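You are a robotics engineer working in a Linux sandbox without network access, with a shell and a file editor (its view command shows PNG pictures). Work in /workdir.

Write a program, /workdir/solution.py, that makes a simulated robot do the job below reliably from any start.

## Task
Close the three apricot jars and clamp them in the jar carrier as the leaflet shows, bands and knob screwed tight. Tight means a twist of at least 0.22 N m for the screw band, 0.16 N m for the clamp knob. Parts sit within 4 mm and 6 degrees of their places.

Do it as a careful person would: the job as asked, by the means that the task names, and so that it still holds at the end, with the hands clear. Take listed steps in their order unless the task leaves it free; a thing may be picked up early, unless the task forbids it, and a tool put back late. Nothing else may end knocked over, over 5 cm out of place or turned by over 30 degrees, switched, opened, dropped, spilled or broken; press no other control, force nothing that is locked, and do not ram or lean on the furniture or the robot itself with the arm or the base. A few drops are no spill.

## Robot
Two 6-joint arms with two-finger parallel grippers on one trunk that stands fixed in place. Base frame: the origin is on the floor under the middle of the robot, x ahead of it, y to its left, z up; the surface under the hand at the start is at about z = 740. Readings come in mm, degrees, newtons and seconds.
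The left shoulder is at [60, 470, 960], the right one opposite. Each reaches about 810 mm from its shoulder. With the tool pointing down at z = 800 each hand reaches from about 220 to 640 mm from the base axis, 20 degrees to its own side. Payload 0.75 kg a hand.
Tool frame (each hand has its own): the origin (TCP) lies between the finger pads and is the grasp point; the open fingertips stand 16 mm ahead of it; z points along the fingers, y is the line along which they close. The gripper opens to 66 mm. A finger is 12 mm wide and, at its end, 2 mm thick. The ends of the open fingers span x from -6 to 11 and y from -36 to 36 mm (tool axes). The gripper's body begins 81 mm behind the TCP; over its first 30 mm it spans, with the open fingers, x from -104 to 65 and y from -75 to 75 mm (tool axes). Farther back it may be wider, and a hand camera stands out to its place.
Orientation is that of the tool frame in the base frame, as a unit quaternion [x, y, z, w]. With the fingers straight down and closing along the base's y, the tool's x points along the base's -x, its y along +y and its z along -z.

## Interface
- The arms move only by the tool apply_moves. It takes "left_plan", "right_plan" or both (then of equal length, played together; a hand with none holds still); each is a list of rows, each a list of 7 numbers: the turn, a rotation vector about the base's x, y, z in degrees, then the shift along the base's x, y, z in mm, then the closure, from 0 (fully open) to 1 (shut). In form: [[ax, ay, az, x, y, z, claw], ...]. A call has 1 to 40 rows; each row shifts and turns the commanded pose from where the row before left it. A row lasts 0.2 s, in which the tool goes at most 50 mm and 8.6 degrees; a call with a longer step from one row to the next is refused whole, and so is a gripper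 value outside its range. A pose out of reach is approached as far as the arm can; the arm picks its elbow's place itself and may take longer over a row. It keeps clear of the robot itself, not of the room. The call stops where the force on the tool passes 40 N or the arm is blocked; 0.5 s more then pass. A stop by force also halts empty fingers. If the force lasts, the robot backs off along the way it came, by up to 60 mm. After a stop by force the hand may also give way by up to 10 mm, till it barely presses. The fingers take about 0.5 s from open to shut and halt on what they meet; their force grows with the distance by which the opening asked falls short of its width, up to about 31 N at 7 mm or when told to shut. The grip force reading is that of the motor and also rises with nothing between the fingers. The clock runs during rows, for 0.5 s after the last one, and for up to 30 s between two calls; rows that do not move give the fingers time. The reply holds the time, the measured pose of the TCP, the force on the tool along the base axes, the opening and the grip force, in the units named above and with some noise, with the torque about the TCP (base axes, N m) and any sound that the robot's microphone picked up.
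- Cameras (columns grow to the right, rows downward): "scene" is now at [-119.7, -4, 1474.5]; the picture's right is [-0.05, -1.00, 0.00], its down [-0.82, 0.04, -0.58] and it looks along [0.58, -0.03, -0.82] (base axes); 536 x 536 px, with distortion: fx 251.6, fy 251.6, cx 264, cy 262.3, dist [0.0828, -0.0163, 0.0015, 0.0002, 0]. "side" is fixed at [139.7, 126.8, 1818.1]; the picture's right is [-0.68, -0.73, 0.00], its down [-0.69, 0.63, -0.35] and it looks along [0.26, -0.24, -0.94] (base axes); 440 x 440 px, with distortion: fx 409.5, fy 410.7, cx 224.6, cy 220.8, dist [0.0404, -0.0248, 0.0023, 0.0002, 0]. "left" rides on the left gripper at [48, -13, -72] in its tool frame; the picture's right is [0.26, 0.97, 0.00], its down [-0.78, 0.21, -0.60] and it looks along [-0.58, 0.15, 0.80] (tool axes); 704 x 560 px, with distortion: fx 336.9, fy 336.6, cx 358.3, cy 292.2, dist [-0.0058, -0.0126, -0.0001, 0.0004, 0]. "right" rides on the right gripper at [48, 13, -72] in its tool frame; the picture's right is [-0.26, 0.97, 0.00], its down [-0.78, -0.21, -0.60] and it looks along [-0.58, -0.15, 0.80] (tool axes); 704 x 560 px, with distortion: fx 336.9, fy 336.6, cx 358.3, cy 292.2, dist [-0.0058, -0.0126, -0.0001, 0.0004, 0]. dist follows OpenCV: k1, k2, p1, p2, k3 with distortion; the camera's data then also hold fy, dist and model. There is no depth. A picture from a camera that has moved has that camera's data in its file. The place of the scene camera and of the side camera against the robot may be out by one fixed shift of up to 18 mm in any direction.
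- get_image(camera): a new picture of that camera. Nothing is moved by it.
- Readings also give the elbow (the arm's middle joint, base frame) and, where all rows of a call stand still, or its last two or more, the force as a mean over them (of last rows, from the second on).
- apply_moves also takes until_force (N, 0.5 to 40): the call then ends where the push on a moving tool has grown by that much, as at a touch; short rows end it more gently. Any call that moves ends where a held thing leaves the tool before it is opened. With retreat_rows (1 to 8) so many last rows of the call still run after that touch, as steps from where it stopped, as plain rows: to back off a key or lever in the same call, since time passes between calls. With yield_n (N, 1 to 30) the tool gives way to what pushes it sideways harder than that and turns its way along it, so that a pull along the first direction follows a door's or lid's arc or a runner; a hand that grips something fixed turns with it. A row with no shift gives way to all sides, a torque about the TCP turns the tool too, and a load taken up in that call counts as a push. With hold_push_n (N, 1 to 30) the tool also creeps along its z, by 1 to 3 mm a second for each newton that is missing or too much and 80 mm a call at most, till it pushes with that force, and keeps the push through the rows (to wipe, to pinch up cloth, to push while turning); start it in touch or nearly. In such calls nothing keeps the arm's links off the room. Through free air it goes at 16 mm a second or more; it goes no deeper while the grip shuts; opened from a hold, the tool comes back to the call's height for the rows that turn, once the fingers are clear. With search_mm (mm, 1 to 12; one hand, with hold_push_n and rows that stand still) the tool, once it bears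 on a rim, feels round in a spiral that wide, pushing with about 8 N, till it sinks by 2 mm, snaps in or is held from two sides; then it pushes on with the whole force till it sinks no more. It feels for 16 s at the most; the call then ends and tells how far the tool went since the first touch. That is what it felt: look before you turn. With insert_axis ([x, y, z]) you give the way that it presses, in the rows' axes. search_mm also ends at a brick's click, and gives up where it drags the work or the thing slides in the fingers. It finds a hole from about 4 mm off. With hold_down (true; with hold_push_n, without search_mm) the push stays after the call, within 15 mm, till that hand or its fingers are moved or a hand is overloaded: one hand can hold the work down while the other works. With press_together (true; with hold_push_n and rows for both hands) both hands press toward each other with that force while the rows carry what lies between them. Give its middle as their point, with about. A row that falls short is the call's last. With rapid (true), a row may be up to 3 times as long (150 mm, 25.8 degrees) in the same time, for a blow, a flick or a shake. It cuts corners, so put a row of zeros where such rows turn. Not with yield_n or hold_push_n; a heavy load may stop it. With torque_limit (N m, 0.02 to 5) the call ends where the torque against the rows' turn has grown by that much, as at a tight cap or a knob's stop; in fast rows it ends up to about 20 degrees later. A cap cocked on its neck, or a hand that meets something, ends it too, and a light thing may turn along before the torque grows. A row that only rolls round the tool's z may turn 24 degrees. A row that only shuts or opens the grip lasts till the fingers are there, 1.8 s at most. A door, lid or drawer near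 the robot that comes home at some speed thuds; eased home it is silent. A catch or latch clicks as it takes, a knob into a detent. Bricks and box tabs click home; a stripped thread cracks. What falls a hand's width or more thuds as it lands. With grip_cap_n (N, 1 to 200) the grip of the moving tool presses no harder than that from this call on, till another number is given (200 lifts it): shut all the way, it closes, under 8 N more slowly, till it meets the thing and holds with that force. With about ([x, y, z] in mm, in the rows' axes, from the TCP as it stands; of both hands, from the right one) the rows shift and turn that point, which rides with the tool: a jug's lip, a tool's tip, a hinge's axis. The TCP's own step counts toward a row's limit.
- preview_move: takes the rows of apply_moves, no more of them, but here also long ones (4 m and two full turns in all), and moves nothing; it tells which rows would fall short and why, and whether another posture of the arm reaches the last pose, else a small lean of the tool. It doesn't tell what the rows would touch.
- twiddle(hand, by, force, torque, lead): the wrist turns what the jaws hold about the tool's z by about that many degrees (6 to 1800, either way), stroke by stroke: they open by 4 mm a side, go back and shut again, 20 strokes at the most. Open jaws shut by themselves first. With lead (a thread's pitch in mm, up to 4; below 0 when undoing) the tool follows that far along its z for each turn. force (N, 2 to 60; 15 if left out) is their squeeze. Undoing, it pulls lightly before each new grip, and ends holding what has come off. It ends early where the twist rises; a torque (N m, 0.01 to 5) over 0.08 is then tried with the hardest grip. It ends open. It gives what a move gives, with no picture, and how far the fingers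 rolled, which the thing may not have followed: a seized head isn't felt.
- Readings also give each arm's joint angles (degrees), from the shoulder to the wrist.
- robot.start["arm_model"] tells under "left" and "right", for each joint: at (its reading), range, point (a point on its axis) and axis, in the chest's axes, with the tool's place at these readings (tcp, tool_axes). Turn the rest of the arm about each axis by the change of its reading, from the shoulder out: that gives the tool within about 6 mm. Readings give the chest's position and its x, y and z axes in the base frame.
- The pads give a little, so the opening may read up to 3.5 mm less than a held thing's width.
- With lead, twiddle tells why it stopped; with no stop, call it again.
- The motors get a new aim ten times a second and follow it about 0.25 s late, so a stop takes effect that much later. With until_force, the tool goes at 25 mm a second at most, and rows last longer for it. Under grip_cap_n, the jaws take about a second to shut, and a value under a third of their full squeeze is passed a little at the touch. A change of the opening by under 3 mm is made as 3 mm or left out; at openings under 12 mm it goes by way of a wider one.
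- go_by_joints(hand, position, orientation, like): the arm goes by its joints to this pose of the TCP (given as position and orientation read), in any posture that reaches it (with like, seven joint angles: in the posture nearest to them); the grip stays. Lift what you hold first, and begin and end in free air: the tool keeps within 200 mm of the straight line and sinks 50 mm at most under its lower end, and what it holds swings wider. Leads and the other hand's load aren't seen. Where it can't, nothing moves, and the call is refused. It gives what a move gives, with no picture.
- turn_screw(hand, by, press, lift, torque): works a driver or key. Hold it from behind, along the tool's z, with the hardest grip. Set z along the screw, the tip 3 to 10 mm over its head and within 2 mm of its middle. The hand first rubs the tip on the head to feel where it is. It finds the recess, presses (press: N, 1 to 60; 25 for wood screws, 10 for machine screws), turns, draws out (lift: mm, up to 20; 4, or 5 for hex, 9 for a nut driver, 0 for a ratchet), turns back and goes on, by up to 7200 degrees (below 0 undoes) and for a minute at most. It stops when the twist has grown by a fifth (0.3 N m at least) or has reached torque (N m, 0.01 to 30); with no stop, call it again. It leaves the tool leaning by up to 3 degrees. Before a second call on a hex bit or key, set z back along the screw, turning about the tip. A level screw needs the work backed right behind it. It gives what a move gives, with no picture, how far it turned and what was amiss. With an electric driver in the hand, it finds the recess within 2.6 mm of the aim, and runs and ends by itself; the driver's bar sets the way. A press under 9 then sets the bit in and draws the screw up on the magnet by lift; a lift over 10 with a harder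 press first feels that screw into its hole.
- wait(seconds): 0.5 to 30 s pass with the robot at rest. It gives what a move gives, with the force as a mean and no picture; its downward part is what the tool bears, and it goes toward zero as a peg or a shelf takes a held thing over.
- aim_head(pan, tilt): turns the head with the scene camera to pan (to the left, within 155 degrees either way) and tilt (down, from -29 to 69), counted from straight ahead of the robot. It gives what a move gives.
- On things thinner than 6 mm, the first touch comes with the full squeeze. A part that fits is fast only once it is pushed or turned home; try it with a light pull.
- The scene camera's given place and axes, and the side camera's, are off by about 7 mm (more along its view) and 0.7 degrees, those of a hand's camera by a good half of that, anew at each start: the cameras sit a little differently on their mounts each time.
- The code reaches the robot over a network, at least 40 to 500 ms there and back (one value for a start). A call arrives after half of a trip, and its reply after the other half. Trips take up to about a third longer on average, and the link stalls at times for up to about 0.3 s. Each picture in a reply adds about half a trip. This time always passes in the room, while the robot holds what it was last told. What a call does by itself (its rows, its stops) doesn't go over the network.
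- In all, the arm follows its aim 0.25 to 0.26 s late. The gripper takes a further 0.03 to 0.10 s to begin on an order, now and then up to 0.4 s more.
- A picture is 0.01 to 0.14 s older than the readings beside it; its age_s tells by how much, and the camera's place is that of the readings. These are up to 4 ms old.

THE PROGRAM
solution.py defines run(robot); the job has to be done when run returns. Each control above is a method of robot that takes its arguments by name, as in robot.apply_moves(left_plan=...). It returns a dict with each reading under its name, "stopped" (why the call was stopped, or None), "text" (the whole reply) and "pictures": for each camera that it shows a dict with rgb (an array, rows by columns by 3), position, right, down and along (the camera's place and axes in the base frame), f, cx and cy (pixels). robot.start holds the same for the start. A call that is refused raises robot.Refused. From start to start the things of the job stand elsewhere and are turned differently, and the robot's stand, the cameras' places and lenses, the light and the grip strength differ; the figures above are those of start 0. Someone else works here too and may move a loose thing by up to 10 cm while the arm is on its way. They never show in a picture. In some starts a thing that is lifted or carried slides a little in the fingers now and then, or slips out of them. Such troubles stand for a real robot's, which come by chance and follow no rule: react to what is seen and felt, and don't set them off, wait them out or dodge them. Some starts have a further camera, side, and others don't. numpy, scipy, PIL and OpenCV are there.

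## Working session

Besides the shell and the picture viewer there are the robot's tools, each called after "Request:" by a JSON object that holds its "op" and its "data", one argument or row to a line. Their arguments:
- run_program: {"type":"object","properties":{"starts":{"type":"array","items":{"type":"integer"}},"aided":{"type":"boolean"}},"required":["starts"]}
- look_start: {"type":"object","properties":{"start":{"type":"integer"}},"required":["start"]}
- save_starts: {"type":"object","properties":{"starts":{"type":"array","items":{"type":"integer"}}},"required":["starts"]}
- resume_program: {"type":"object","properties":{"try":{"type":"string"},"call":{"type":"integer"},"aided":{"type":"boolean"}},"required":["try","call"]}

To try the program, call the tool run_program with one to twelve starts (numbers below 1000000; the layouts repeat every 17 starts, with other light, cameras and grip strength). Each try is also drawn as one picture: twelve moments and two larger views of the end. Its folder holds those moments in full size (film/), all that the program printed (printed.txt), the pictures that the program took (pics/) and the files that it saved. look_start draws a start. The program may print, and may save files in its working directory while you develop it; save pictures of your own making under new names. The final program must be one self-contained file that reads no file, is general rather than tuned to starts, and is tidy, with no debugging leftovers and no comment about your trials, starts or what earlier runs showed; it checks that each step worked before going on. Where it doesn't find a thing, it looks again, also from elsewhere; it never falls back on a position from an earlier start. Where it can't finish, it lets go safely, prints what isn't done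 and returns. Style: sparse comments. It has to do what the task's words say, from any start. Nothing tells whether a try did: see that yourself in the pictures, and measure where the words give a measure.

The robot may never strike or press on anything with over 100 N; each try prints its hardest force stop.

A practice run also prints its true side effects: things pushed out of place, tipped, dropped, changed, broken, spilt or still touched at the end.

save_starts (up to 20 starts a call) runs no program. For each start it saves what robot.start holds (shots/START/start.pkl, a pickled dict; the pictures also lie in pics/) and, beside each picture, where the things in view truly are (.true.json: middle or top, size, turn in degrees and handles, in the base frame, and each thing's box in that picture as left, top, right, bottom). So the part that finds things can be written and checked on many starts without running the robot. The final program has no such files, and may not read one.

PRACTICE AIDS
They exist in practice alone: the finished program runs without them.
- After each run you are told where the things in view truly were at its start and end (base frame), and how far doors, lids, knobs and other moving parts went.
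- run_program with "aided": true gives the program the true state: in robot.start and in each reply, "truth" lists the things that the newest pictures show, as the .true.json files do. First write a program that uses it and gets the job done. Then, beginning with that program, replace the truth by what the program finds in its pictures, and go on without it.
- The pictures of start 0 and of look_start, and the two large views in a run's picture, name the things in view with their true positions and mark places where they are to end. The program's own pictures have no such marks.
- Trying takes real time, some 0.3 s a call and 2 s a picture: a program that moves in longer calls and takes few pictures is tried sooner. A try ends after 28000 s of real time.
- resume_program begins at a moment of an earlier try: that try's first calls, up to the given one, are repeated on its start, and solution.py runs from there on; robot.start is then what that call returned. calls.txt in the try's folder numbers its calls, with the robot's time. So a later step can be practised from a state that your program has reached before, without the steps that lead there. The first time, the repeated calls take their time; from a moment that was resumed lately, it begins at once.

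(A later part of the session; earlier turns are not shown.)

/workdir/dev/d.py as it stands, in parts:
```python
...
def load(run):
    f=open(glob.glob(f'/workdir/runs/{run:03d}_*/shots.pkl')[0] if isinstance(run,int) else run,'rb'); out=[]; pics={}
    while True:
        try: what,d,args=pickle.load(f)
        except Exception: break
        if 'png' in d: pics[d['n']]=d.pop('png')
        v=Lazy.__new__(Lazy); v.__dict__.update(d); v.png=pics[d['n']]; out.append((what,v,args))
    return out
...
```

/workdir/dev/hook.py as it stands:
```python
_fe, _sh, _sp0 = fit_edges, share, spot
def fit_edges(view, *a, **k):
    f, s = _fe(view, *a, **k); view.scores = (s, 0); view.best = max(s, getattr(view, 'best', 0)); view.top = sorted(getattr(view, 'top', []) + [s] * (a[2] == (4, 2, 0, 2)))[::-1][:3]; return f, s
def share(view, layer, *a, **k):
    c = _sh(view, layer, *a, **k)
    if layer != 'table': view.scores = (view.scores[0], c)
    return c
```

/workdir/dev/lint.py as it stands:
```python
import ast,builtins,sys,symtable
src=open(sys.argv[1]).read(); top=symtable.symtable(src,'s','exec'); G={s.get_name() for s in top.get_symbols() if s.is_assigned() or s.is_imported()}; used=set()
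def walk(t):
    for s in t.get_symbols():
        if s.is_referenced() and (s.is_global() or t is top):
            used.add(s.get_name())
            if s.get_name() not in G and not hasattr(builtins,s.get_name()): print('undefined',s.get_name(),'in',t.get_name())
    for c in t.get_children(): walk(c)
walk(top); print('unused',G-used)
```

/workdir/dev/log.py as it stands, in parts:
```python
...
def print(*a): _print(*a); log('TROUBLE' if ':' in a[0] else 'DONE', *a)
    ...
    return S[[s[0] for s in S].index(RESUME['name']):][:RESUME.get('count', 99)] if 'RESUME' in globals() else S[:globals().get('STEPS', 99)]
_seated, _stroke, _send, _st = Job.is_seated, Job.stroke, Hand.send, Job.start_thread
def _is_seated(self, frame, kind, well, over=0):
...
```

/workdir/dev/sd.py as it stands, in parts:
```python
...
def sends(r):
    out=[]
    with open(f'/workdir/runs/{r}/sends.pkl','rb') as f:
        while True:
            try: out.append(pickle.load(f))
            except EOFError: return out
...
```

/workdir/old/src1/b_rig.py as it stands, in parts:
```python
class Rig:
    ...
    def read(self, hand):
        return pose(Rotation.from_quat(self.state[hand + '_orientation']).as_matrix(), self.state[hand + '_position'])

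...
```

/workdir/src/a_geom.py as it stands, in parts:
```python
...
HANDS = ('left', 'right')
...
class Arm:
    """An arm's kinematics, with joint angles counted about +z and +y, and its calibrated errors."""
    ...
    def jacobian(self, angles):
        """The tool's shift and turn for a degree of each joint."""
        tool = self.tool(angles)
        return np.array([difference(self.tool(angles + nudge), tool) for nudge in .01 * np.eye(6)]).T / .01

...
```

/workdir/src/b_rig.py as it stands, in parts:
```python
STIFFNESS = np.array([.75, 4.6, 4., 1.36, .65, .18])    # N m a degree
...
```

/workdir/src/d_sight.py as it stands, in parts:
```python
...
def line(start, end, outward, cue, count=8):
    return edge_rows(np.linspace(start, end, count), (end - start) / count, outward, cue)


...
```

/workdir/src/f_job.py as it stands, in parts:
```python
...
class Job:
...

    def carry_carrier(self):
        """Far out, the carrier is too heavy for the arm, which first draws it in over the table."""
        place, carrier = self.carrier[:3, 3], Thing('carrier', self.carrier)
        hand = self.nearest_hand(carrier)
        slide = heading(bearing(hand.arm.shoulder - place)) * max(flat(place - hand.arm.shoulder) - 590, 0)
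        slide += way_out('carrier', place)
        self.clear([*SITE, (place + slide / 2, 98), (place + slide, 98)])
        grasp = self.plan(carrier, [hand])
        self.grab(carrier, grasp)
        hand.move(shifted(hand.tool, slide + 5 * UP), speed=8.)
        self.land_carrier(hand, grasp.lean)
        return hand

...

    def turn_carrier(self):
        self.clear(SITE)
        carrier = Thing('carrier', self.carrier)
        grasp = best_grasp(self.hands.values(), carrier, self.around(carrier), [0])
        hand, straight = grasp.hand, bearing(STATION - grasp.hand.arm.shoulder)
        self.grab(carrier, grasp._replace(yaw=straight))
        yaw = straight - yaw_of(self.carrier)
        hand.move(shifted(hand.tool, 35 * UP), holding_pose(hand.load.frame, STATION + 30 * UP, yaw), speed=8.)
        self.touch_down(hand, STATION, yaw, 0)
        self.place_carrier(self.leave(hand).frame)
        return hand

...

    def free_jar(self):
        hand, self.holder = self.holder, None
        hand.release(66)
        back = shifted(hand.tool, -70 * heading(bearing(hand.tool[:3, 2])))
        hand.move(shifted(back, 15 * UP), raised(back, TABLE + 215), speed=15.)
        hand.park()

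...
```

View /workdir/tmp/m.png

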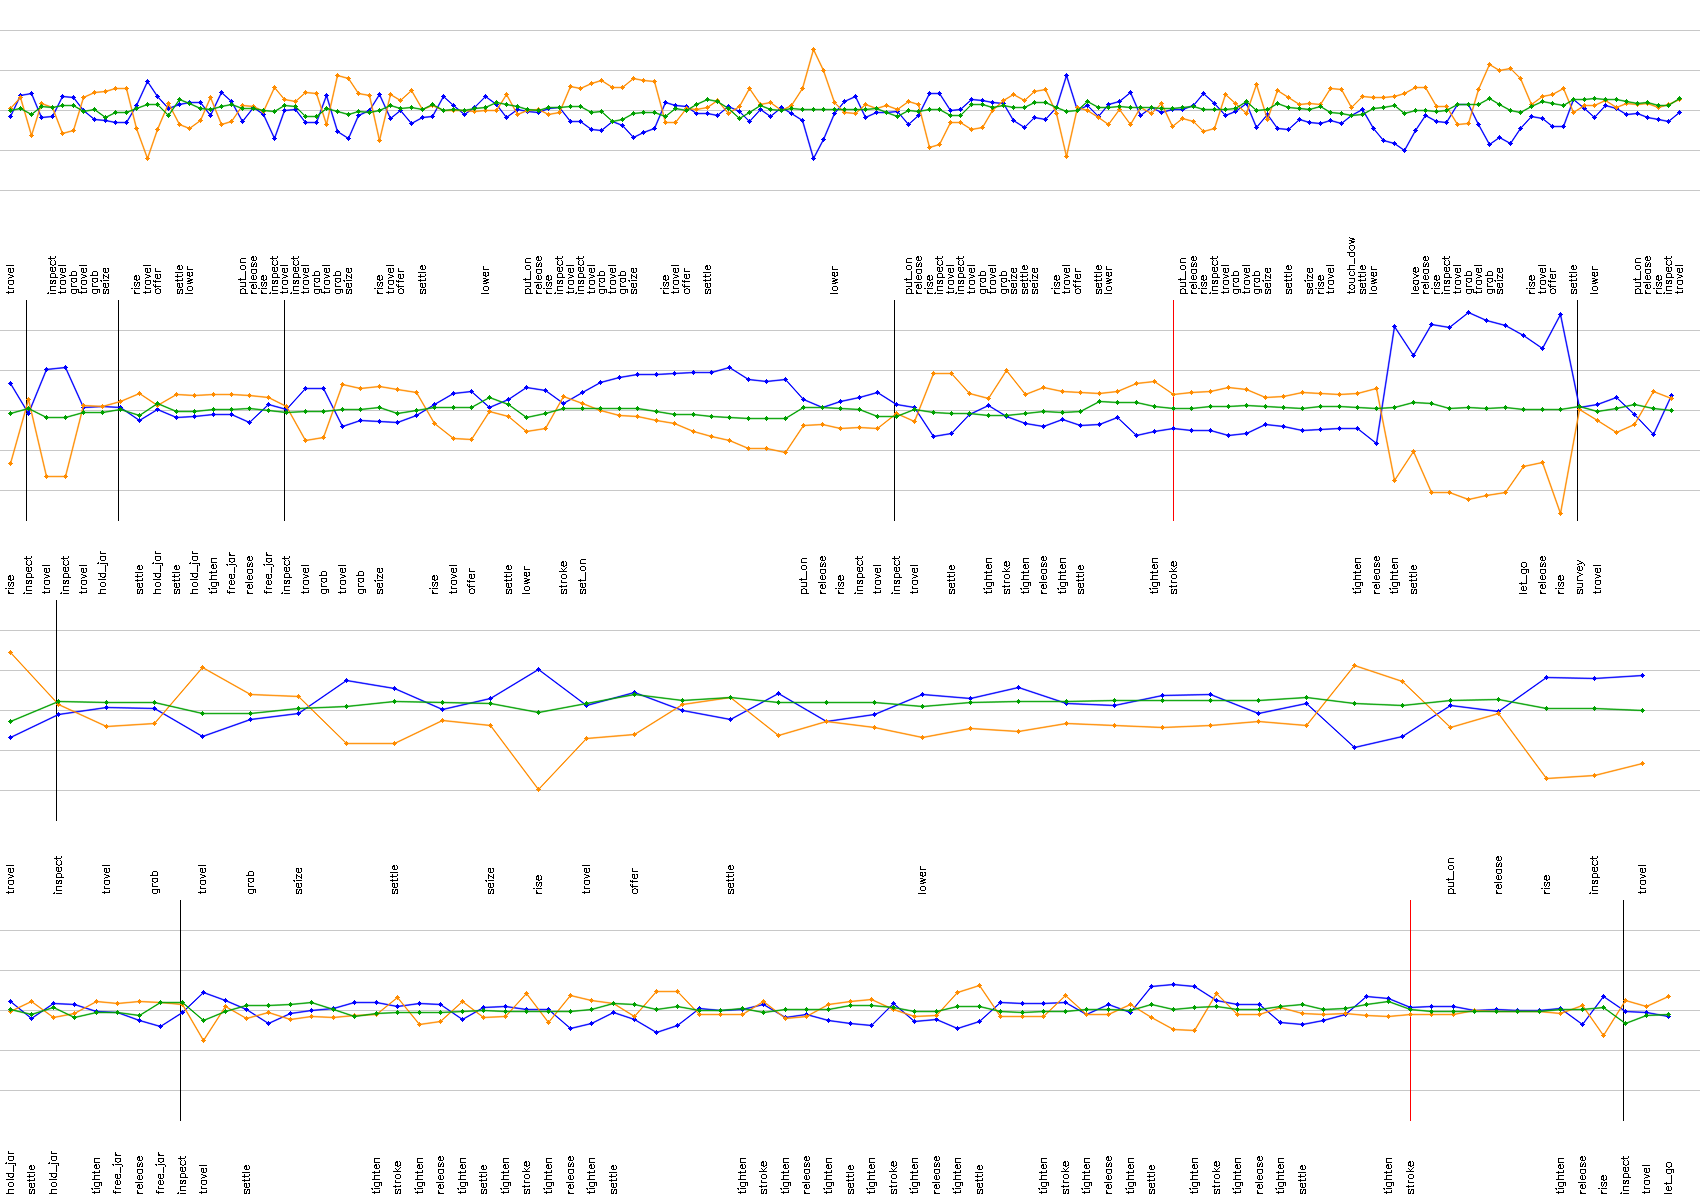

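```bash
cd /workdir; cat > dev/x23.py <<'E'
exec(open('/workdir/dev/d.py').read()); exec(open('/workdir/dev/sd.py').read())
def prep(r):
    st=pickle.load(open(sorted(glob.glob(f'/workdir/runs/{r}/state_*.pkl'))[0],'rb'))['start']
    arms={s:Arm(st,s) for s in HANDS}; S=sends(r)
    for d in S:
        J=arms[d['side']].jacobian(d['a1']); d['J']=J
        d['tau']=-(np.degrees(J[:3].T@d['F'])/1000+J[3:].T@d['M']); d['lead']=d['c1']-d['a1']; d['arm']=arms[d['side']]
    return S
if __name__=='__main__':
    S=prep('055_start68')
    for d in S:
        if d['side']=='left' and 800<d['t1']<900: print('%.0f %-14s'%(d['t1'],'/'.join(d['names'][-2:])[-14:]),'z %.0f'%d['p'][2],'lead',d['lead'][:5],'tau/k',(d['tau']/STIFFNESS)[:5],'res',(d['lead']-d['tau']/STIFFNESS)[:5])
E
python dev/x23.py
```

```text
(no output)
```

```bash
cd /workdir; sed -i "s/800<d\['t1'\]<900/550<d['t1']<1000/" dev/x23.py; python dev/x23.py
```

```text
551 travel/move    z 934 lead [-0.28 -2.63  0.97  0.05 -0.68] tau/k [-0.54  0.09  0.7  -0.16  4.58] res [ 0.26 -2.72  0.27  0.21 -5.26]
623 inspect/grip   z 1010 lead [ 0.2  -0.48 -0.34 -0.15 -0.1 ] tau/k [-0.21 -0.02  0.11 -0.07  0.58] res [ 0.41 -0.46 -0.44 -0.08 -0.68]
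629 travel/move    z 931 lead [ 0.2  -0.28 -0.88 -0.02  0.07] tau/k [-0.5  -0.61 -1.24 -0.1  -5.99] res [ 0.69  0.33  0.36  0.08  6.06]
631 grab/grip      z 931 lead [ 0.19 -0.3  -0.81 -0.03  0.04] tau/k [-0.36 -0.36 -1.05 -0.12 -5.74] res [ 0.55  0.06  0.24  0.1   5.78]
634 travel/move    z 932 lead [-0.08 -2.49  0.59 -0.07 -0.67] tau/k [-0.26  0.49  1.38 -0.04  6.85] res [ 0.18 -2.98 -0.79 -0.02 -7.52]
637 grab/move      z 867 lead [-0.09 -0.28 -0.09 -0.07 -0.24] tau/k [-0.41  0.41  0.27 -0.11 -0.08] res [ 0.32 -0.69 -0.36  0.05 -0.16]
639 seize/move     z 852 lead [ 0.03 -0.24 -0.14 -0.25 -0.08] tau/k [-0.27  0.55  0.45 -0.07  0.47] res [ 0.3  -0.79 -0.59 -0.17 -0.55]
642 seize/move     z 805 lead [ 0.08  0.3  -1.32 -0.08  0.75] tau/k [ 0.35  0.54  0.44  0.03  0.47] res [-0.27 -0.24 -1.76 -0.1   0.27]
643 settle/nudge   z 803 lead [ 0.22 -0.17 -1.32 -0.27  0.55] tau/k [ 0.14 -0.23 -1.    0.03 -4.55] res [ 0.08  0.06 -0.31 -0.3   5.09]
645 settle/nudge   z 806 lead [ 0.2  -2.04 -0.74 -0.21  0.02] tau/k [ 0.68 -0.42  0.11  0.06  2.19] res [-0.48 -1.62 -0.85 -0.28 -2.18]
647 seize/grip     z 806 lead [ 0.17 -1.97 -0.86 -0.14  0.3 ] tau/k [ 0.61  0.55  1.44 -0.    5.93] res [-0.44 -2.52 -2.3  -0.14 -5.63]
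650 rise/move      z 950 lead [-0.06 -0.2  -2.47 -0.19  1.01] tau/k [ 0.4  -0.92 -1.29  0.16 -4.73] res [-0.46  0.71 -1.18 -0.35  5.74]
654 travel/move    z 957 lead [ 0.17 -0.51 -1.17  0.15  0.11] tau/k [-0.19 -0.85 -1.42 -0.05 -6.95] res [ 0.36  0.34  0.25  0.2   7.06]
657 offer/move     z 871 lead [ 0.39 -0.52 -1.08  0.09  0.44] tau/k [ 0.23 -0.54 -0.89  0.14 -3.33] res [ 0.16  0.02 -0.18 -0.04  3.77]
659 offer/move     z 839 lead [ 0.25 -0.56 -0.32  0.28 -0.02] tau/k [ 0.14  0.13  0.13  0.12  0.15] res [ 0.1  -0.68 -0.45  0.16 -0.17]
661 settle/nudge   z 836 lead [ 0.31 -2.57 -0.16 -0.11 -0.25] tau/k [ 0.73 -0.07  1.16  0.06  6.95] res [-0.42 -2.5  -1.32 -0.17 -7.2 ]
663 settle/nudge   z 834 lead [ 0.18 -0.38 -1.11  0.27  0.42] tau/k [ 0.55  0.03  0.1   0.09  0.23] res [-0.37 -0.41 -1.21  0.17  0.19]
664 settle/nudge   z 835 lead [ 0.18 -1.47 -0.77 -0.09 -0.28] tau/k [ 0.17 -0.73 -1.05  0.14 -3.65] res [ 0.02 -0.74  0.29 -0.23  3.37]
666 settle/nudge   z 835 lead [ 0.18 -1.48 -0.92 -0.16 -0.1 ] tau/k [ 0.45 -0.84 -1.05  0.09 -3.08] res [-0.27 -0.64  0.14 -0.24  2.97]
668 lower/nudge    z 832 lead [ 0.08 -0.23 -1.15  0.14  0.38] tau/k [-0.44 -0.23 -0.47 -0.09 -1.94] res [ 0.53 -0.   -0.68  0.23  2.32]
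670 lower/nudge    z 831 lead [ 0.19 -0.17 -0.94 -0.06  0.28] tau/k [ 0.06  0.06 -0.1   0.03 -0.95] res [ 0.13 -0.23 -0.84 -0.08  1.24]
671 lower/nudge    z 830 lead [ 0.22 -0.21 -1.02 -0.22  0.57] tau/k [ 0.49  0.2   0.29  0.1   0.83] res [-0.27 -0.42 -1.31 -0.33 -0.25]
673 lower/nudge    z 827 lead [ 0.22 -0.4  -0.81 -0.03  0.17] tau/k [ 1.14  0.   -0.26  0.2  -1.74] res [-0.92 -0.4  -0.55 -0.23  1.91]
675 lower/nudge    z 825 lead [ 0.23 -0.37 -0.86  0.01  0.11] tau/k [-0.    0.05 -0.23  0.03 -1.75] res [ 0.24 -0.42 -0.63 -0.02  1.86]
676 lower/nudge    z 823 lead [ 0.23 -0.3  -0.91  0.01  0.37] tau/k [-0.88 -0.02 -0.13 -0.16 -0.72] res [ 1.11 -0.28 -0.78  0.17  1.09]
678 lower/nudge    z 821 lead [ 0.23 -0.32 -0.87  0.01  0.38] tau/k [ 0.07  0.12 -0.04  0.02 -0.88] res [ 0.16 -0.43 -0.82 -0.01  1.26]
680 lower/nudge    z 818 lead [ 0.24 -0.49 -0.75  0.2  -0.09] tau/k [ 0.57 -0.26 -0.64  0.13 -3.07] res [-0.33 -0.23 -0.11  0.07  2.98]
682 lower/nudge    z 817 lead [ 0.32 -0.26 -0.85  0.21  0.16] tau/k [ 0.6   0.37 -0.    0.16 -1.46] res [-0.29 -0.63 -0.85  0.05  1.62]
683 lower/nudge    z 817 lead [ 0.17 -2.73  0.65  0.25 -0.93] tau/k [ 0.88 -0.16  0.63  0.26  4.09] res [-0.71 -2.57  0.02 -0.01 -5.02]
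685 lower/nudge    z 817 lead [ 0.12 -2.3   0.25  0.17 -0.67] tau/k [-0.18  0.3   1.21  0.08  5.8 ] res [ 0.29 -2.6  -0.97  0.09 -6.47]
687 put_on/release z 817 lead [ 0.23 -1.46 -0.91 -0.06  0.11] tau/k [ 0.18 -0.86 -1.02  0.06 -2.81] res [ 0.05 -0.59  0.11 -0.12  2.92]
688 release/grip   z 819 lead [ 0.25 -1.44 -0.56 -0.07 -0.04] tau/k [-0.52 -0.46 -0.73 -0.06 -2.51] res [ 0.78 -0.98  0.17 -0.01  2.47]
690 rise/move      z 932 lead [ 0.04  0.27 -2.17  0.04  0.82] tau/k [ 0.04 -0.67 -1.3   0.03 -6.13] res [-0.    0.94 -0.87  0.    6.96]
692 inspect/grip   z 933 lead [ 0.04  0.25 -2.12  0.03  0.78] tau/k [ 0.12 -0.43 -1.08  0.04 -5.61] res [-0.08  0.68 -1.04 -0.01  6.39]
693 travel/move    z 932 lead [-0.01  0.16 -1.82 -0.15  0.85] tau/k [-0.49  0.01 -0.16 -0.14 -1.09] res [ 0.47  0.15 -1.65 -0.01  1.95]
```

```bash
cd /workdir; python - <<'E'
exec(open('dev/sd.py').read())
for r in range(68,80):
    A=sends('055_start%d'%r)
    for side in ('left','right'):
        S=[d for d in A if d['side']==side]
        for i,d in enumerate(S):
            l=d['c1']-d['a1']; l0=d['c0']-d['a0']
            if d['names'][-1]=='roll' and abs(l[4]-l0[4])>.8 or abs(l[4])>1.3 and abs(l0[4])<.9:
                print(r,side[0],'%.0f'%d['t1'],'/'.join(d['names'][-2:]),'dur %.1f'%(d['t1']-d['t0']),'dcmd',(d['c1']-d['c0'])[[1,2,4,5]],'mv',(d['a1']-d['a0'])[[1,2,4]],'lead',l[[1,2,4]],'F',d['F'].round(),'J6 %.0f'%d['a1'][5],'unsure' if d['unsure'] else '', 'STOP' if d['stopped'] else '')
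E
```

```text
69 l 838 travel/move dur 4.9 dcmd [ 14.79 -23.96  10.8   52.56] mv [ 12.13 -22.21   9.76] lead [ 0.6  -3.48  1.48] F [-9. 22. -7.] J6 53  
70 r 144 lower/nudge dur 1.7 dcmd [ 0.03  1.01 -1.36  0.38] mv [ 0.05 -0.03 -0.11] lead [-0.51  0.19 -1.35] F [-3. -4.  6.] J6 -1  
70 r 1346 tighten/roll dur 3.7 dcmd [  -0.01   -0.06    0.47 -111.35] mv [-0.01  0.64 -0.4 ] lead [-1.11 -1.2   0.7 ] F [ 8. 13. -1.] J6 1  
70 r 1475 tighten/roll dur 3.9 dcmd [  -0.28    0.52   -0.56 -111.4 ] mv [-0.01 -0.55  0.49] lead [-1.21 -0.14 -0.33] F [-3. -6. -1.] J6 -109  
70 r 1483 stroke/roll dur 3.9 dcmd [   2.38    0.1     0.36  111.84] mv [ 0.01  0.28 -0.48] lead [ 0.11 -0.24  0.53] F [-1. -3.  6.] J6 2  
70 r 1490 tighten/roll dur 3.8 dcmd [  -0.33    0.61   -0.64 -111.7 ] mv [-0.01 -0.42  0.34] lead [-1.25 -0.15 -0.29] F [-5. -9. -2.] J6 -110  
71 r 1884 tighten/roll dur 6.0 dcmd [   0.01   -0.13    0.37 -203.29] mv [-0.28  2.15 -2.55] lead [-1.26 -2.22  2.1 ] F [ 5.  9. -3.] J6 -135 unsure 
72 r 1590 stroke/roll dur 5.3 dcmd [   1.3     0.6     0.2   112.38] mv [-0.13  0.56 -0.63] lead [-0.03 -0.03  0.28] F [-3. -7.  7.] J6 3  
73 l 1553 tighten/roll dur 3.8 dcmd [   0.03   -0.43    0.67 -111.24] mv [ 0.    0.6  -0.33] lead [-1.23 -0.92  0.33] F [ 1. -4. -0.] J6 -1  
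73 r 1185 stroke/roll dur 5.6 dcmd [  1.32   0.64  -0.28 112.21] mv [ 0.32 -0.34  0.59] lead [-0.32  0.47 -0.69] F [-2. -4.  8.] J6 114  
73 r 1345 tighten/roll dur 3.8 dcmd [  -0.05    0.07   -0.37 -111.61] mv [ 0.03 -0.45  0.46] lead [-1.83  0.7  -0.97] F [-1. -6. -2.] J6 -107  
73 r 1350 settle/nudge dur 1.8 dcmd [-1.01  0.07 -0.48 -0.03] mv [ 0.03 -0.51  0.29] lead [-1.81  0.82 -1.34] F [-2. -4. -1.] J6 -109  
73 r 1966 stroke/roll dur 8.4 dcmd [  1.25   0.61  -0.21 271.76] mv [-1.02  2.08 -2.38] lead [ 0.85 -1.89  2.11] F [-3. -7.  8.] J6 134 unsure 
73 r 1977 tighten/roll dur 7.8 dcmd [  -0.76    1.42   -1.69 -271.5 ] mv [-0.16  0.26 -0.28] lead [-1.28 -0.68  0.02] F [ 3.  5.  1.] J6 -137 unsure 
73 r 2006 tighten/roll dur 3.0 dcmd [  0.03  -0.08   0.29 -78.15] mv [-0.06  0.78 -1.3 ] lead [-1.5  -1.36  1.18] F [ 5.  9. -0.] J6 -137 unsure 
73 r 2041 tighten/roll dur 3.1 dcmd [ -0.01  -0.08   0.43 -76.71] mv [-0.04  1.09 -1.47] lead [-1.27 -2.12  2.19] F [  6.  13.   0.] J6 -137 unsure 
73 r 2120 stroke/roll dur 11.2 dcmd [  1.21   1.35  -1.46 271.86] mv [ 0.01  0.33 -0.47] lead [ 0.36 -1.39  1.68] F [  0.   0.  10.] J6 134 unsure 
73 r 2156 stroke/roll dur 4.2 dcmd [ 1.05 -0.07 -0.26 81.21] mv [ 0.34 -0.53  0.68] lead [-0.96 -1.67  1.2 ] F [ 0. -1. -0.] J6 -55 unsure STOP
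73 r 2188 rise/move dur 1.6 dcmd [-2.63 -5.22  6.99 -0.13] mv [-1.79 -4.27  6.39] lead [-1.84 -2.49  1.41] F [ 1.  1. -5.] J6 -36 unsure 
77 l 1992 travel/move dur 3.7 dcmd [ 61.92 -66.15   4.32   9.67] mv [ 60.82 -63.31   2.8 ] lead [ 0.78 -3.25  1.55] F [-8. 15. -4.] J6 0  
77 r 1116 travel/move dur 5.1 dcmd [ 3.88 -6.56  2.67 57.  ] mv [ 3.64 -9.08  4.22] lead [-1.65  1.71 -1.31] F [-4.  0.  1.] J6 4  
77 r 1393 stroke/roll dur 3.8 dcmd [  0.4    1.06  -0.28 112.32] mv [ 0.4  -0.55  0.65] lead [-0.35  0.58 -0.53] F [ -9. -15.   7.] J6 114  
78 r 178 lower/nudge dur 1.7 dcmd [-0.08  1.16 -1.52  0.  ] mv [-0.02  0.05 -0.45] lead [-0.5   0.42 -1.31] F [  0.   1.  10.] J6 2  
78 r 1586 tighten/roll dur 3.7 dcmd [   0.14   -0.44    0.93 -111.35] mv [-0.04  0.32 -0.07] lead [-0.99 -1.17  0.61] F [ 5. 13. -0.] J6 -105  
```

```bash
cd /workdir; python - <<'E'
exec(open('dev/sd.py').read())
S=[d for d in sends('055_start73') if d['side']=='right' and 1925<d['t1']<2060]
for d in S: print('%.0f %-14s'%(d['t1'],'/'.join(d['names'][-2:])[-14:]),d['p'].round(1),'dcmd',(d['c1']-d['c0'])[[1,2,4,5]].round(1),'lead',(d['c1']-d['a1'])[[1,2,4]].round(1),'F',d['F'].round(),'Mz',d['M'][2],'w',d['w'],'STOP' if d['stopped'] else '')
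print([d['stopped'] for d in S if d['stopped']][0])
E
grep -h "stroke" runs/055_start73/out.txt | tail -14 | cut -c1-150
```

```text
1926 settle/nudge   [298.6  -6.1 891.6] dcmd [ 2.  -0.2  0.5  0. ] lead [-0.6 -0.4 -0.2] F [ -4. -10.  -1.] Mz 0.03 w 44.2 
1928 settle/nudge   [298.8  -3.9 895. ] dcmd [-2.   0.  -0.4  0. ] lead [-2.3 -0.1 -0.5] F [ 0.  0. -5.] Mz 0.03 w 44.2 
1930 settle/nudge   [299.7  -5.4 891.7] dcmd [ 2.  -0.3  0.6  0. ] lead [-0.7 -0.4 -0.1] F [ -6. -11.   0.] Mz 0.02 w 44.2 
1932 settle/nudge   [299.3  -4.3 894.3] dcmd [-1.9 -0.1 -0.3  0. ] lead [-2.5 -0.1 -0.6] F [ 2.  6. -5.] Mz 0.04 w 44.2 
1934 tighten/grip   [299.2  -4.2 894.6] dcmd [ 0.  0.  0.  0.] lead [-2.5 -0.1 -0.6] F [ 5.  6. -1.] Mz 0.05 w 34.1 
1936 stroke/roll    [299.3  -4.3 894.4] dcmd [ 1.1 -0.5  0.5 39. ] lead [-1.5 -0.4 -0.3] F [-0. -1. -0.] Mz -0.04 w 34.1 STOP
1937 stroke/roll    [299.3  -4.3 894.4] dcmd [ 0.   0.   0.   1.2] lead [-1.5 -0.4 -0.3] F [-1. -4.  0.] Mz 0.04 w 34.1 
1939 stroke/roll    [299.3  -4.3 894.4] dcmd [ 0.   0.   0.   1.2] lead [-1.5 -0.4 -0.3] F [ 3.  5.  1.] Mz 0.09 w 34.1 
1940 stroke/roll    [299.3  -4.3 894.4] dcmd [ 0.   0.   0.   1.2] lead [-1.5 -0.4 -0.3] F [-2. -6.  1.] Mz 0.09 w 34.1 
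1941 stroke/roll    [299.3  -4.3 894.4] dcmd [ 0.   0.   0.   1.2] lead [-1.5 -0.4 -0.3] F [-2. -2. -0.] Mz 0.06 w 34.1 
1943 stroke/roll    [299.3  -4.3 894.4] dcmd [ 0.   0.   0.   1.2] lead [-1.5 -0.4 -0.3] F [-2. -5.  0.] Mz 0.07 w 34.1 
1944 stroke/roll    [299.3  -4.4 894.4] dcmd [ 0.   0.   0.   1.2] lead [-1.5 -0.4 -0.3] F [ 0. -0.  0.] Mz 0.07 w 34.1 
1946 stroke/roll    [299.3  -4.3 894.3] dcmd [ 0.   0.   0.   1.2] lead [-1.5 -0.4 -0.3] F [-2. -5. -0.] Mz 0.09 w 34.1 
1947 stroke/roll    [299.3  -4.3 894.4] dcmd [ 0.   0.   0.   1.2] lead [-1.5 -0.3 -0.4] F [-3. -5. -0.] Mz 0.03 w 34.1 
1948 stroke/roll    [299.3  -4.3 894.3] dcmd [ 0.   0.   0.   1.2] lead [-1.5 -0.4 -0.3] F [ 5.  9.  4.] Mz 0.08 w 34.1 
1950 ighten/release [299.2  -4.4 894.4] dcmd [ 0.  -0.1  0.1 -1.2] lead [-1.5 -0.4 -0.3] F [ -7. -12.  -1.] Mz 0.02 w 34.1 
1952 release/grip   [298.9  -4.1 894.4] dcmd [ 0.  0.  0.  0.] lead [-1.5 -0.3 -0.4] F [-1. -1. -0.] Mz -0.02 w 44.2 
1954 tighten/roll   [299.9  -4.  893.4] dcmd [  0.   -0.1   0.1 -49.6] lead [-1.5 -0.6  0.2] F [  4.  10.   1.] Mz -0.1 w 44.2 
1956 settle/nudge   [299.3  -4.1 893.6] dcmd [-0.   0.2 -0.   1. ] lead [-1.5 -0.4 -0. ] F [ 0.  1.  0.] Mz 0.03 w 44.2 
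1958 tighten/grip   [298.7  -4.1 893.7] dcmd [ 0.  0.  0.  0.] lead [-1.4 -0.4 -0.1] F [ 2.  5.  1.] Mz -0.08 w 34.3 
1966 stroke/roll    [298.7  -4.4 892.3] dcmd [  1.3   0.6  -0.2 271.8] lead [ 0.9 -1.9  2.1] F [-3. -7.  8.] Mz 0.04 w 34.3 
1967 ighten/release [298.7  -4.5 892.2] dcmd [-2.3  1.5 -2.4 -0.7] lead [-0.7 -1.8  1.3] F [  5.  12.   5.] Mz -0.11 w 34.3 
1969 release/grip   [299.1  -4.5 892.1] dcmd [ 0.  0.  0.  0.] lead [-0.7 -1.8  1.4] F [ 2.  5.  2.] Mz -0.02 w 44.4 
1977 tighten/roll   [299.8  -5.  892.3] dcmd [  -0.8    1.4   -1.7 -271.5] lead [-1.3 -0.7  0. ] F [ 3.  5.  1.] Mz -0.07 w 44.4 
1978 settle/nudge   [298.   -5.5 888.8] dcmd [ 2.2 -2.7  3.   0.3] lead [-0.5 -1.5  0.5] F [ -6. -13.  -1.] Mz 0.03 w 44.4 
1980 settle/nudge   [299.6  -5.5 890.2] dcmd [-2.2  0.9 -0.9  0.2] lead [-2.7 -0.5 -0.3] F [ 3.  4. -5.] Mz 0.05 w 44.4 
1982 settle/nudge   [298.9  -4.8 891.2] dcmd [-0.  -0.1  0.2  0. ] lead [-2.6 -0.5 -0.1] F [ 4.  8. -4.] Mz 0.06 w 44.4 
1984 tighten/grip   [298.4  -4.5 891.6] dcmd [ 0.  0.  0.  0.] lead [-2.6 -0.5 -0.1] F [ 3.  7. -2.] Mz 0.01 w 34.3 
1987 stroke/roll    [298.5  -3.8 891.1] dcmd [ 1.3 -0.4  0.2 68.1] lead [-1.6 -0.6 -0.1] F [-0. -2.  1.] Mz -0.04 w 34.3 STOP
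1988 stroke/roll    [298.5  -3.8 891.2] dcmd [ 0.   0.   0.   1.2] lead [-1.6 -0.6 -0.1] F [ -7. -12.  -1.] Mz 0.05 w 34.3 
1990 stroke/roll    [298.5  -3.8 891.1] dcmd [ 0.   0.   0.   1.2] lead [-1.6 -0.6 -0.1] F [-1. -0.  1.] Mz 0.09 w 34.3 
1991 stroke/roll    [298.5  -3.8 891.1] dcmd [ 0.   0.   0.   1.2] lead [-1.6 -0.6 -0.1] F [-2. -3.  0.] Mz 0.1 w 34.3 
1993 stroke/roll    [298.5  -3.8 891.1] dcmd [ 0.   0.   0.   1.2] lead [-1.6 -0.5 -0.2] F [-1. -2.  0.] Mz 0.03 w 34.3 
1994 stroke/roll    [298.6  -3.8 891.1] dcmd [ 0.   0.   0.   1.2] lead [-1.6 -0.5 -0.2] F [ 0. -0.  0.] Mz 0.05 w 34.3 
1996 stroke/roll    [298.6  -3.8 891.1] dcmd [ 0.   0.   0.   1.2] lead [-1.6 -0.5 -0.2] F [-2. -4.  0.] Mz 0.04 w 34.3 
1997 stroke/roll    [298.6  -3.8 891.1] dcmd [ 0.   0.   0.   1.2] lead [-1.6 -0.5 -0.2] F [-0. -3. -0.] Mz 0.04 w 34.3 
1998 stroke/roll    [298.6  -3.8 891.1] dcmd [ 0.   0.   0.   1.2] lead [-1.6 -0.5 -0.2] F [ 2.  2.  2.] Mz 0.08 w 34.3 
2000 stroke/roll    [298.6  -3.8 891.1] dcmd [ 0.   0.   0.   1.2] lead [-1.6 -0.6 -0.1] F [ 2.  3.  0.] Mz 0.0 w 34.3 
2001 ighten/release [298.6  -3.8 891.1] dcmd [ 0.  -0.   0.  -1.3] lead [-1.6 -0.5 -0.2] F [-2. -3.  1.] Mz -0.04 w 34.3 
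2003 release/grip   [298.3  -4.4 891.2] dcmd [ 0.  0.  0.  0.] lead [-1.6 -0.5 -0.4] F [-3. -5. -1.] Mz 0.03 w 44.4 
2006 tighten/roll   [299.6  -4.1 887.8] dcmd [  0.   -0.1   0.3 -78.1] lead [-1.5 -1.4  1.2] F [ 5.  9. -0.] Mz -0.02 w 44.4 
2008 settle/nudge   [300.3  -5.  891.5] dcmd [-1.5  0.8 -0.6  0.5] lead [-2.2 -1.3  1.1] F [ 4.  9. -4.] Mz 0.01 w 44.4 
2009 settle/nudge   [298.2  -5.9 888. ] dcmd [ 2.4 -1.2  1.1  0.1] lead [-0.3 -2.2  1.5] F [ -6. -14.  -1.] Mz 0.05 w 44.4 
2011 settle/nudge   [298.1  -5.8 887.7] dcmd [ 0.1 -0.2  0.2 -0.4] lead [-0.6 -1.9  1.1] F [ -6. -12.  -2.] Mz 0.01 w 44.4 
2013 settle/nudge   [298.3  -3.1 893.2] dcmd [-2.3  0.9 -1.   0.4] lead [-2.1 -1.2  1. ] F [ 8. 17. -0.] Mz 0.01 w 44.4 
2015 settle/nudge   [297.9  -5.8 889.8] dcmd [ 2.3 -1.1  1.3 -0.2] lead [-0.6 -1.6  0.8] F [ -7. -13.  -2.] Mz 0.04 w 44.4 
2017 settle/nudge   [299.2  -5.4 893.2] dcmd [-2.   0.6 -0.6  0.2] lead [-2.  -1.5  0.9] F [ 5. 12. -2.] Mz -0.02 w 44.4 
2018 tighten/grip   [298.9  -4.3 893.5] dcmd [ 0.  0.  0.  0.] lead [-1.8 -1.7  1.3] F [ 6. 13. -1.] Mz 0.0 w 34.1 
2022 stroke/roll    [299.   -4.1 893.1] dcmd [ 0.8  0.3 -0.3 66.5] lead [-1.3 -1.   0.7] F [ 0. -0. -1.] Mz -0.11 w 34.1 STOP
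2023 stroke/roll    [299.   -4.2 893.1] dcmd [ 0.   0.   0.   1.2] lead [-1.3 -1.   0.7] F [-4. -6.  0.] Mz 0.09 w 34.1 
2025 stroke/roll    [299.   -4.2 893.1] dcmd [ 0.   0.   0.   1.2] lead [-1.3 -1.   0.7] F [-2. -7.  1.] Mz 0.07 w 34.1 
2026 stroke/roll    [298.9  -4.2 893.1] dcmd [ 0.   0.   0.   1.2] lead [-1.3 -1.   0.7] F [-1. -4.  0.] Mz 0.07 w 34.1 
2028 stroke/roll    [299.   -4.2 893. ] dcmd [ 0.   0.   0.   1.2] lead [-1.3 -1.   0.7] F [ 4.  5.  2.] Mz 0.07 w 34.1 
2029 stroke/roll    [298.9  -4.2 893. ] dcmd [ 0.   0.   0.   1.2] lead [-1.3 -1.   0.7] F [ 2.  3.  0.] Mz 0.04 w 34.1 
2030 stroke/roll    [298.9  -4.3 893.1] dcmd [ 0.   0.   0.   1.2] lead [-1.3 -1.   0.7] F [-2. -4.  0.] Mz 0.12 w 34.1 
2032 stroke/roll    [298.9  -4.2 893.1] dcmd [ 0.   0.   0.   1.2] lead [-1.3 -0.9  0.6] F [ -6. -12.  -1.] Mz 0.09 w 34.1 
2033 stroke/roll    [298.9  -4.2 893.1] dcmd [ 0.   0.   0.   1.2] lead [-1.4 -0.8  0.5] F [ -6. -12.   0.] Mz 0.09 w 34.1 
2035 stroke/roll    [299.   -4.1 893. ] dcmd [ 0.   0.   0.   1.2] lead [-1.4 -0.9  0.5] F [  3.  10.   6.] Mz 0.03 w 34.1 
2036 ighten/release [299.   -4.1 893. ] dcmd [ 0.1 -0.2  0.2 -0.7] lead [-1.3 -1.   0.7] F [-1. -3. -1.] Mz -0.02 w 34.1 
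2038 release/grip   [298.3  -5.  893.5] dcmd [ 0.  0.  0.  0.] lead [-1.3 -0.9  0.3] F [ -4. -10.  -2.] Mz 0.03 w 44.0 
2041 tighten/roll   [298.1  -4.9 888.3] dcmd [ -0.   -0.1   0.4 -76.7] lead [-1.3 -2.1  2.2] F [  6.  13.   0.] Mz 0.02 w 44.0 
2042 settle/nudge   [299.6  -6.1 886.6] dcmd [ 1.3 -0.7  0.3 -0.2] lead [ 0.  -3.2  2.9] F [-4. -6. -1.] Mz 0.03 w 44.0 
2044 settle/nudge   [299.2  -5.7 888.7] dcmd [ 0.1 -0.2  0.2  0.2] lead [-0.1 -2.6  2.2] F [ -6. -13.  -1.] Mz 0.04 w 44.0 
2046 settle/nudge   [299.6  -4.8 889.1] dcmd [ 0.1 -0.2  0.2  0.1] lead [-0.2 -2.5  2.2] F [-4. -8.  0.] Mz 0.0 w 44.0 
2048 settle/nudge   [299.8  -3.4 892.8] dcmd [-2.2  0.9 -0.6  0.1] lead [-2.  -1.7  1.9] F [ 7. 16. -2.] Mz -0.02 w 44.0 
2050 settle/nudge   [299.2  -4.  890.2] dcmd [ 0.8  0.1 -0.   0.1] lead [-1.1 -2.2  2.5] F [ 4.  9. -1.] Mz 0.01 w 44.0 
2052 settle/nudge   [299.4  -5.9 888.8] dcmd [ 1.4 -1.1  0.7  0. ] lead [ 0.1 -3.1  2.5] F [ -5. -11.   0.] Mz 0.0 w 44.0 
2053 settle/nudge   [298.9  -3.7 888.5] dcmd [ 0.1 -0.1 -0.  -0.4] lead [-0.3 -2.5  2.2] F [ -7. -13.  -2.] Mz 0.0 w 44.0 
2055 settle/nudge   [300.   -3.2 892.9] dcmd [-2.1  0.8 -0.4 -0. ] lead [-1.8 -1.9  2.2] F [ 7. 15. -3.] Mz -0.04 w 44.0 
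2057 settle/nudge   [299.1  -2.5 892.2] dcmd [ 0.8  0.2 -0.2  0.4] lead [-1.  -1.9  2.3] F [ 5. 10. -0.] Mz 0.05 w 44.0 
2059 settle/nudge   [299.7  -3.9 890.6] dcmd [-0.   0.2 -0.2  0.1] lead [-1.  -2.   2.2] F [  6.  10.   0.] Mz -0.03 w 44.0 
stopped in row 6 (right hand): the torque grew by the amount asked; the commanded pose is now the measured one
1511 #173 stroke 112 -0.0
1546 #173 stroke 111 0.0
1564 #173 stroke 111 -0.02
1586 #173 stroke 108 -0.12 0.02 0.23 0.42
1785 #196 stroke 272 0.01
1872 #199 stroke 271 0.04
1910 #199 stroke 271 -0.01
1948 #199 stroke 49 -0.1 -0.02 0.03 0.03 0.0 0.01 0.01 0.03 -0.03 0.02
1966 #199 stroke 271 -0.03
2000 #199 stroke 78 -0.1 -0.01 0.03 0.04 -0.03 -0.01 -0.02 -0.02 0.02 -0.06
2035 #199 stroke 77 -0.17 0.04 0.02 0.01 0.02 -0.02 0.07 0.04 0.04 -0.02
2075 #199 stroke 271 -0.0
2120 #199 stroke 271 0.04
2183 #199 stroke 101 -0.18 -0.11 0.09 0.11 0.13 0.2 0.13 0.19 0.14 0.23 0.18 0.28 0.24 0.24 0.27 0.27 0.28 0.28 0.29 0.32
```

```bash
cd /workdir; cat > dev/x24.py <<'E'
exec(open('/workdir/dev/d.py').read()); exec(open('/workdir/dev/sd.py').read())
def lever(d,a): return np.sin(np.radians([a[1]+d['kink'],a[1]+a[2]]))@[.76,.52]
def data(r,side):
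    out=[]
    for d in sends(r):
        if d['side']!=side or d['unsure'] or d['stopped'] or d['names'][-1] not in('move','nudge') or d['names'][-2] in ('lower','start_thread','carry_carrier','<lambda>','turn_carrier','free_jar') or d['load']=='carrier': continue
        d['lead']=d['c1']-d['a1']; d['mv']=d['a1']-d['a0']; d['lev']=lever(d,d['a1']); out.append(d)
    return out
if __name__=='__main__':
    import cv2
    im=np.full((900,1600,3),255,np.uint8)
    for row,(r,side) in enumerate([(68,'left'),(71,'right'),(69,'right')]):
        D=data('055_start%d'%r,side)
        for col,j in enumerate((0,1,2,4)):
            x0,y0=200+400*col,150+300*row-(50 if j==1 else 0)
            cv2.line(im,(x0-190,y0),(x0+190,y0),(180,)*3); cv2.line(im,(x0,y0-140),(x0,y0+140),(180,)*3)
            for k in(-2,-1,1): cv2.line(im,(x0-190,y0-60*k),(x0+190,y0-60*k),(230,)*3)
            for d in D:
                if d['names'][-1]=='nudge': x=np.clip(d['mv'][j]*100,-150,150); c=(0,0,255) if d['mv'][1]>.05 else (255,0,0) if d['mv'][1]<-.05 else (0,150,0)
                else:
                    s=d['cs'][-1]-(d['cs'][-2] if len(d['cs'])>1 else d['c0']); x=np.sign(s[j])*(160+min(abs(s[j])*15,30)); c=(0,0,255) if s[1]>0 else (255,0,0)
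                cv2.circle(im,(int(x0+x),int(y0-60*d['lead'][j])),2,c,-1)
            cv2.putText(im,'%d %s J%d'%(r,side,j+1),(x0-190,300*row+15),0,.5,(0,0,0))
    cv2.imwrite('/workdir/tmp/m.png',im)
E
python dev/x24.py
```

```text
(no output)
```

View /workdir/tmp/m.png

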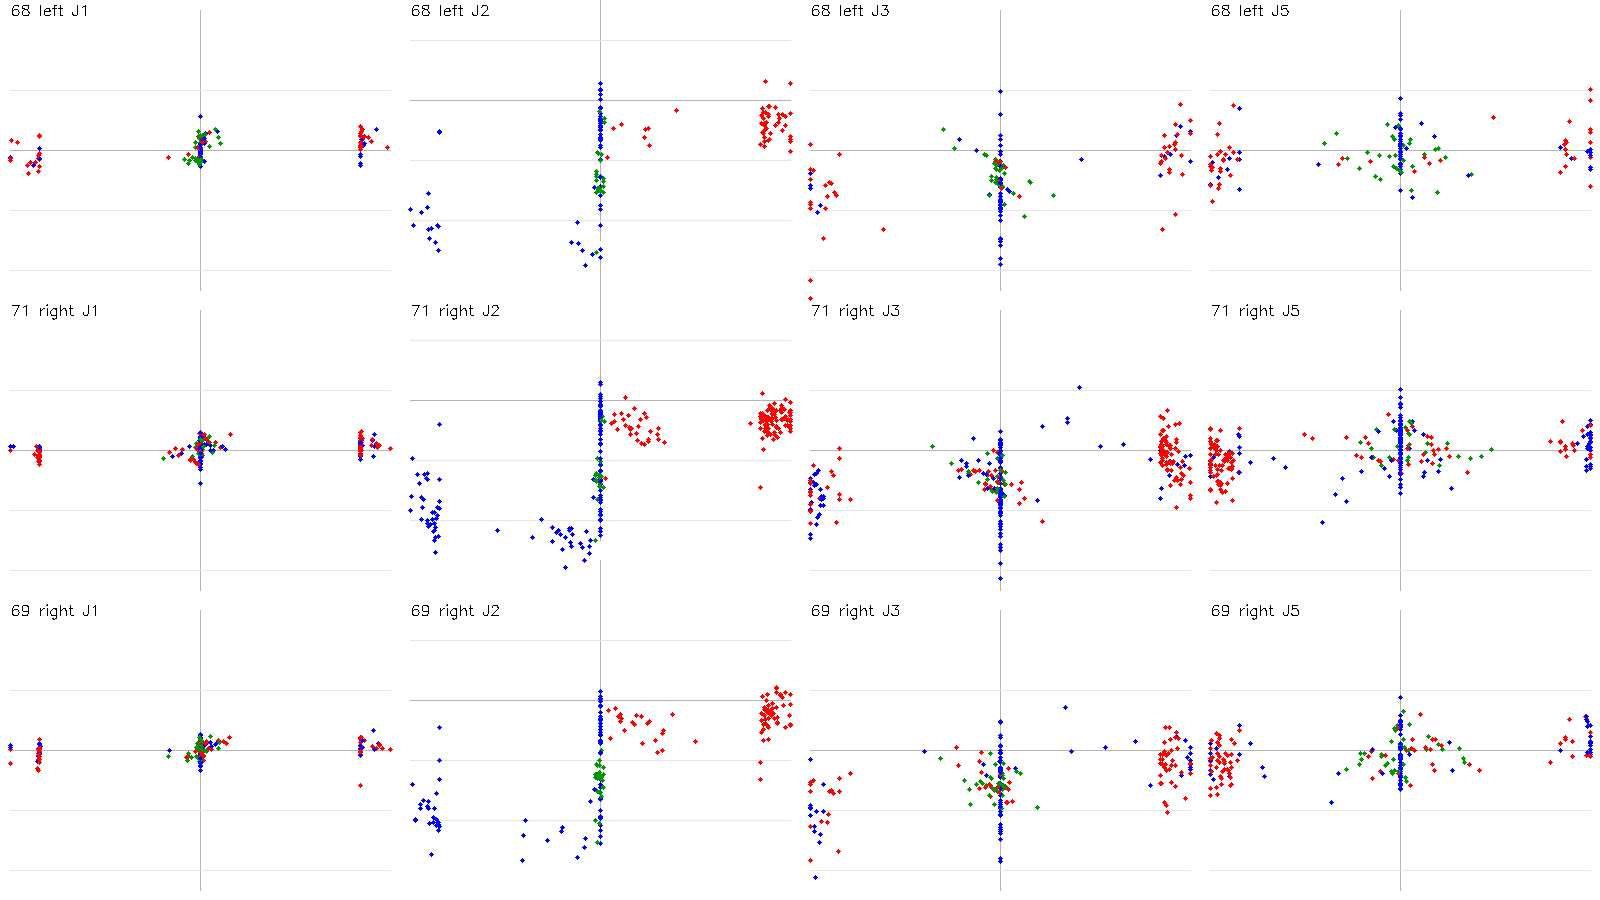

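```bash
cd /workdir; ls; ls src dev; wc -l src/*.py; cat dev/mk.sh
```

```text
dev
old
out.txt
pics
runs
shots
shots.pkl
solution.py
src
start0
tmp
dev:
b2.py
base.py
coll.py
cv.py
d.py
drop.py
ds.py
ed.py
ev.py
exp2.py
fr.py
hook.py
jv.py
kin.py
lay.py
lint.py
log.py
mk.sh
mont.py
sd.py
sends.py
sp.py
st.py
stub.py
t1.py
t10.py
t2.py
t3.py
t4.py
t5.py
t6.py
t7.py
t8.py
t9.py
tr.py
trace.py
tune.py
vis.py
vv.py
wrap.py
x1.py
x10.py
x11.py
x12.py
x13.py
x14.py
x2.py
x20.py
x21.py
x22.py
x23.py
x24.py
x3.py
x4.py
x5.py
x6.py
x7.py
x8.py
x9.py
x_common.py

src:
a_geom.py
b_rig.py
c_dots.py
d_sight.py
e_plan.py
f_job.py
  203 src/a_geom.py
  264 src/b_rig.py
   75 src/c_dots.py
  408 src/d_sight.py
  120 src/e_plan.py
  522 src/f_job.py
 1592 total
mk() { cat src/[a-f]_*.py "$@" > solution.py; }
res() { printf "\nRESUME = pickle.load(open('/workdir/runs/$1/state_$2.pkl', 'rb')); RESUME['call'] = $2; RESUME['count'] = ${3:-99}\n" >> solution.py; }
mkdev() { mk dev/log.py dev/hook.py dev/wrap.py; echo "CAP = ${1:-3200}" >> solution.py; python dev/lint.py solution.py; }
```

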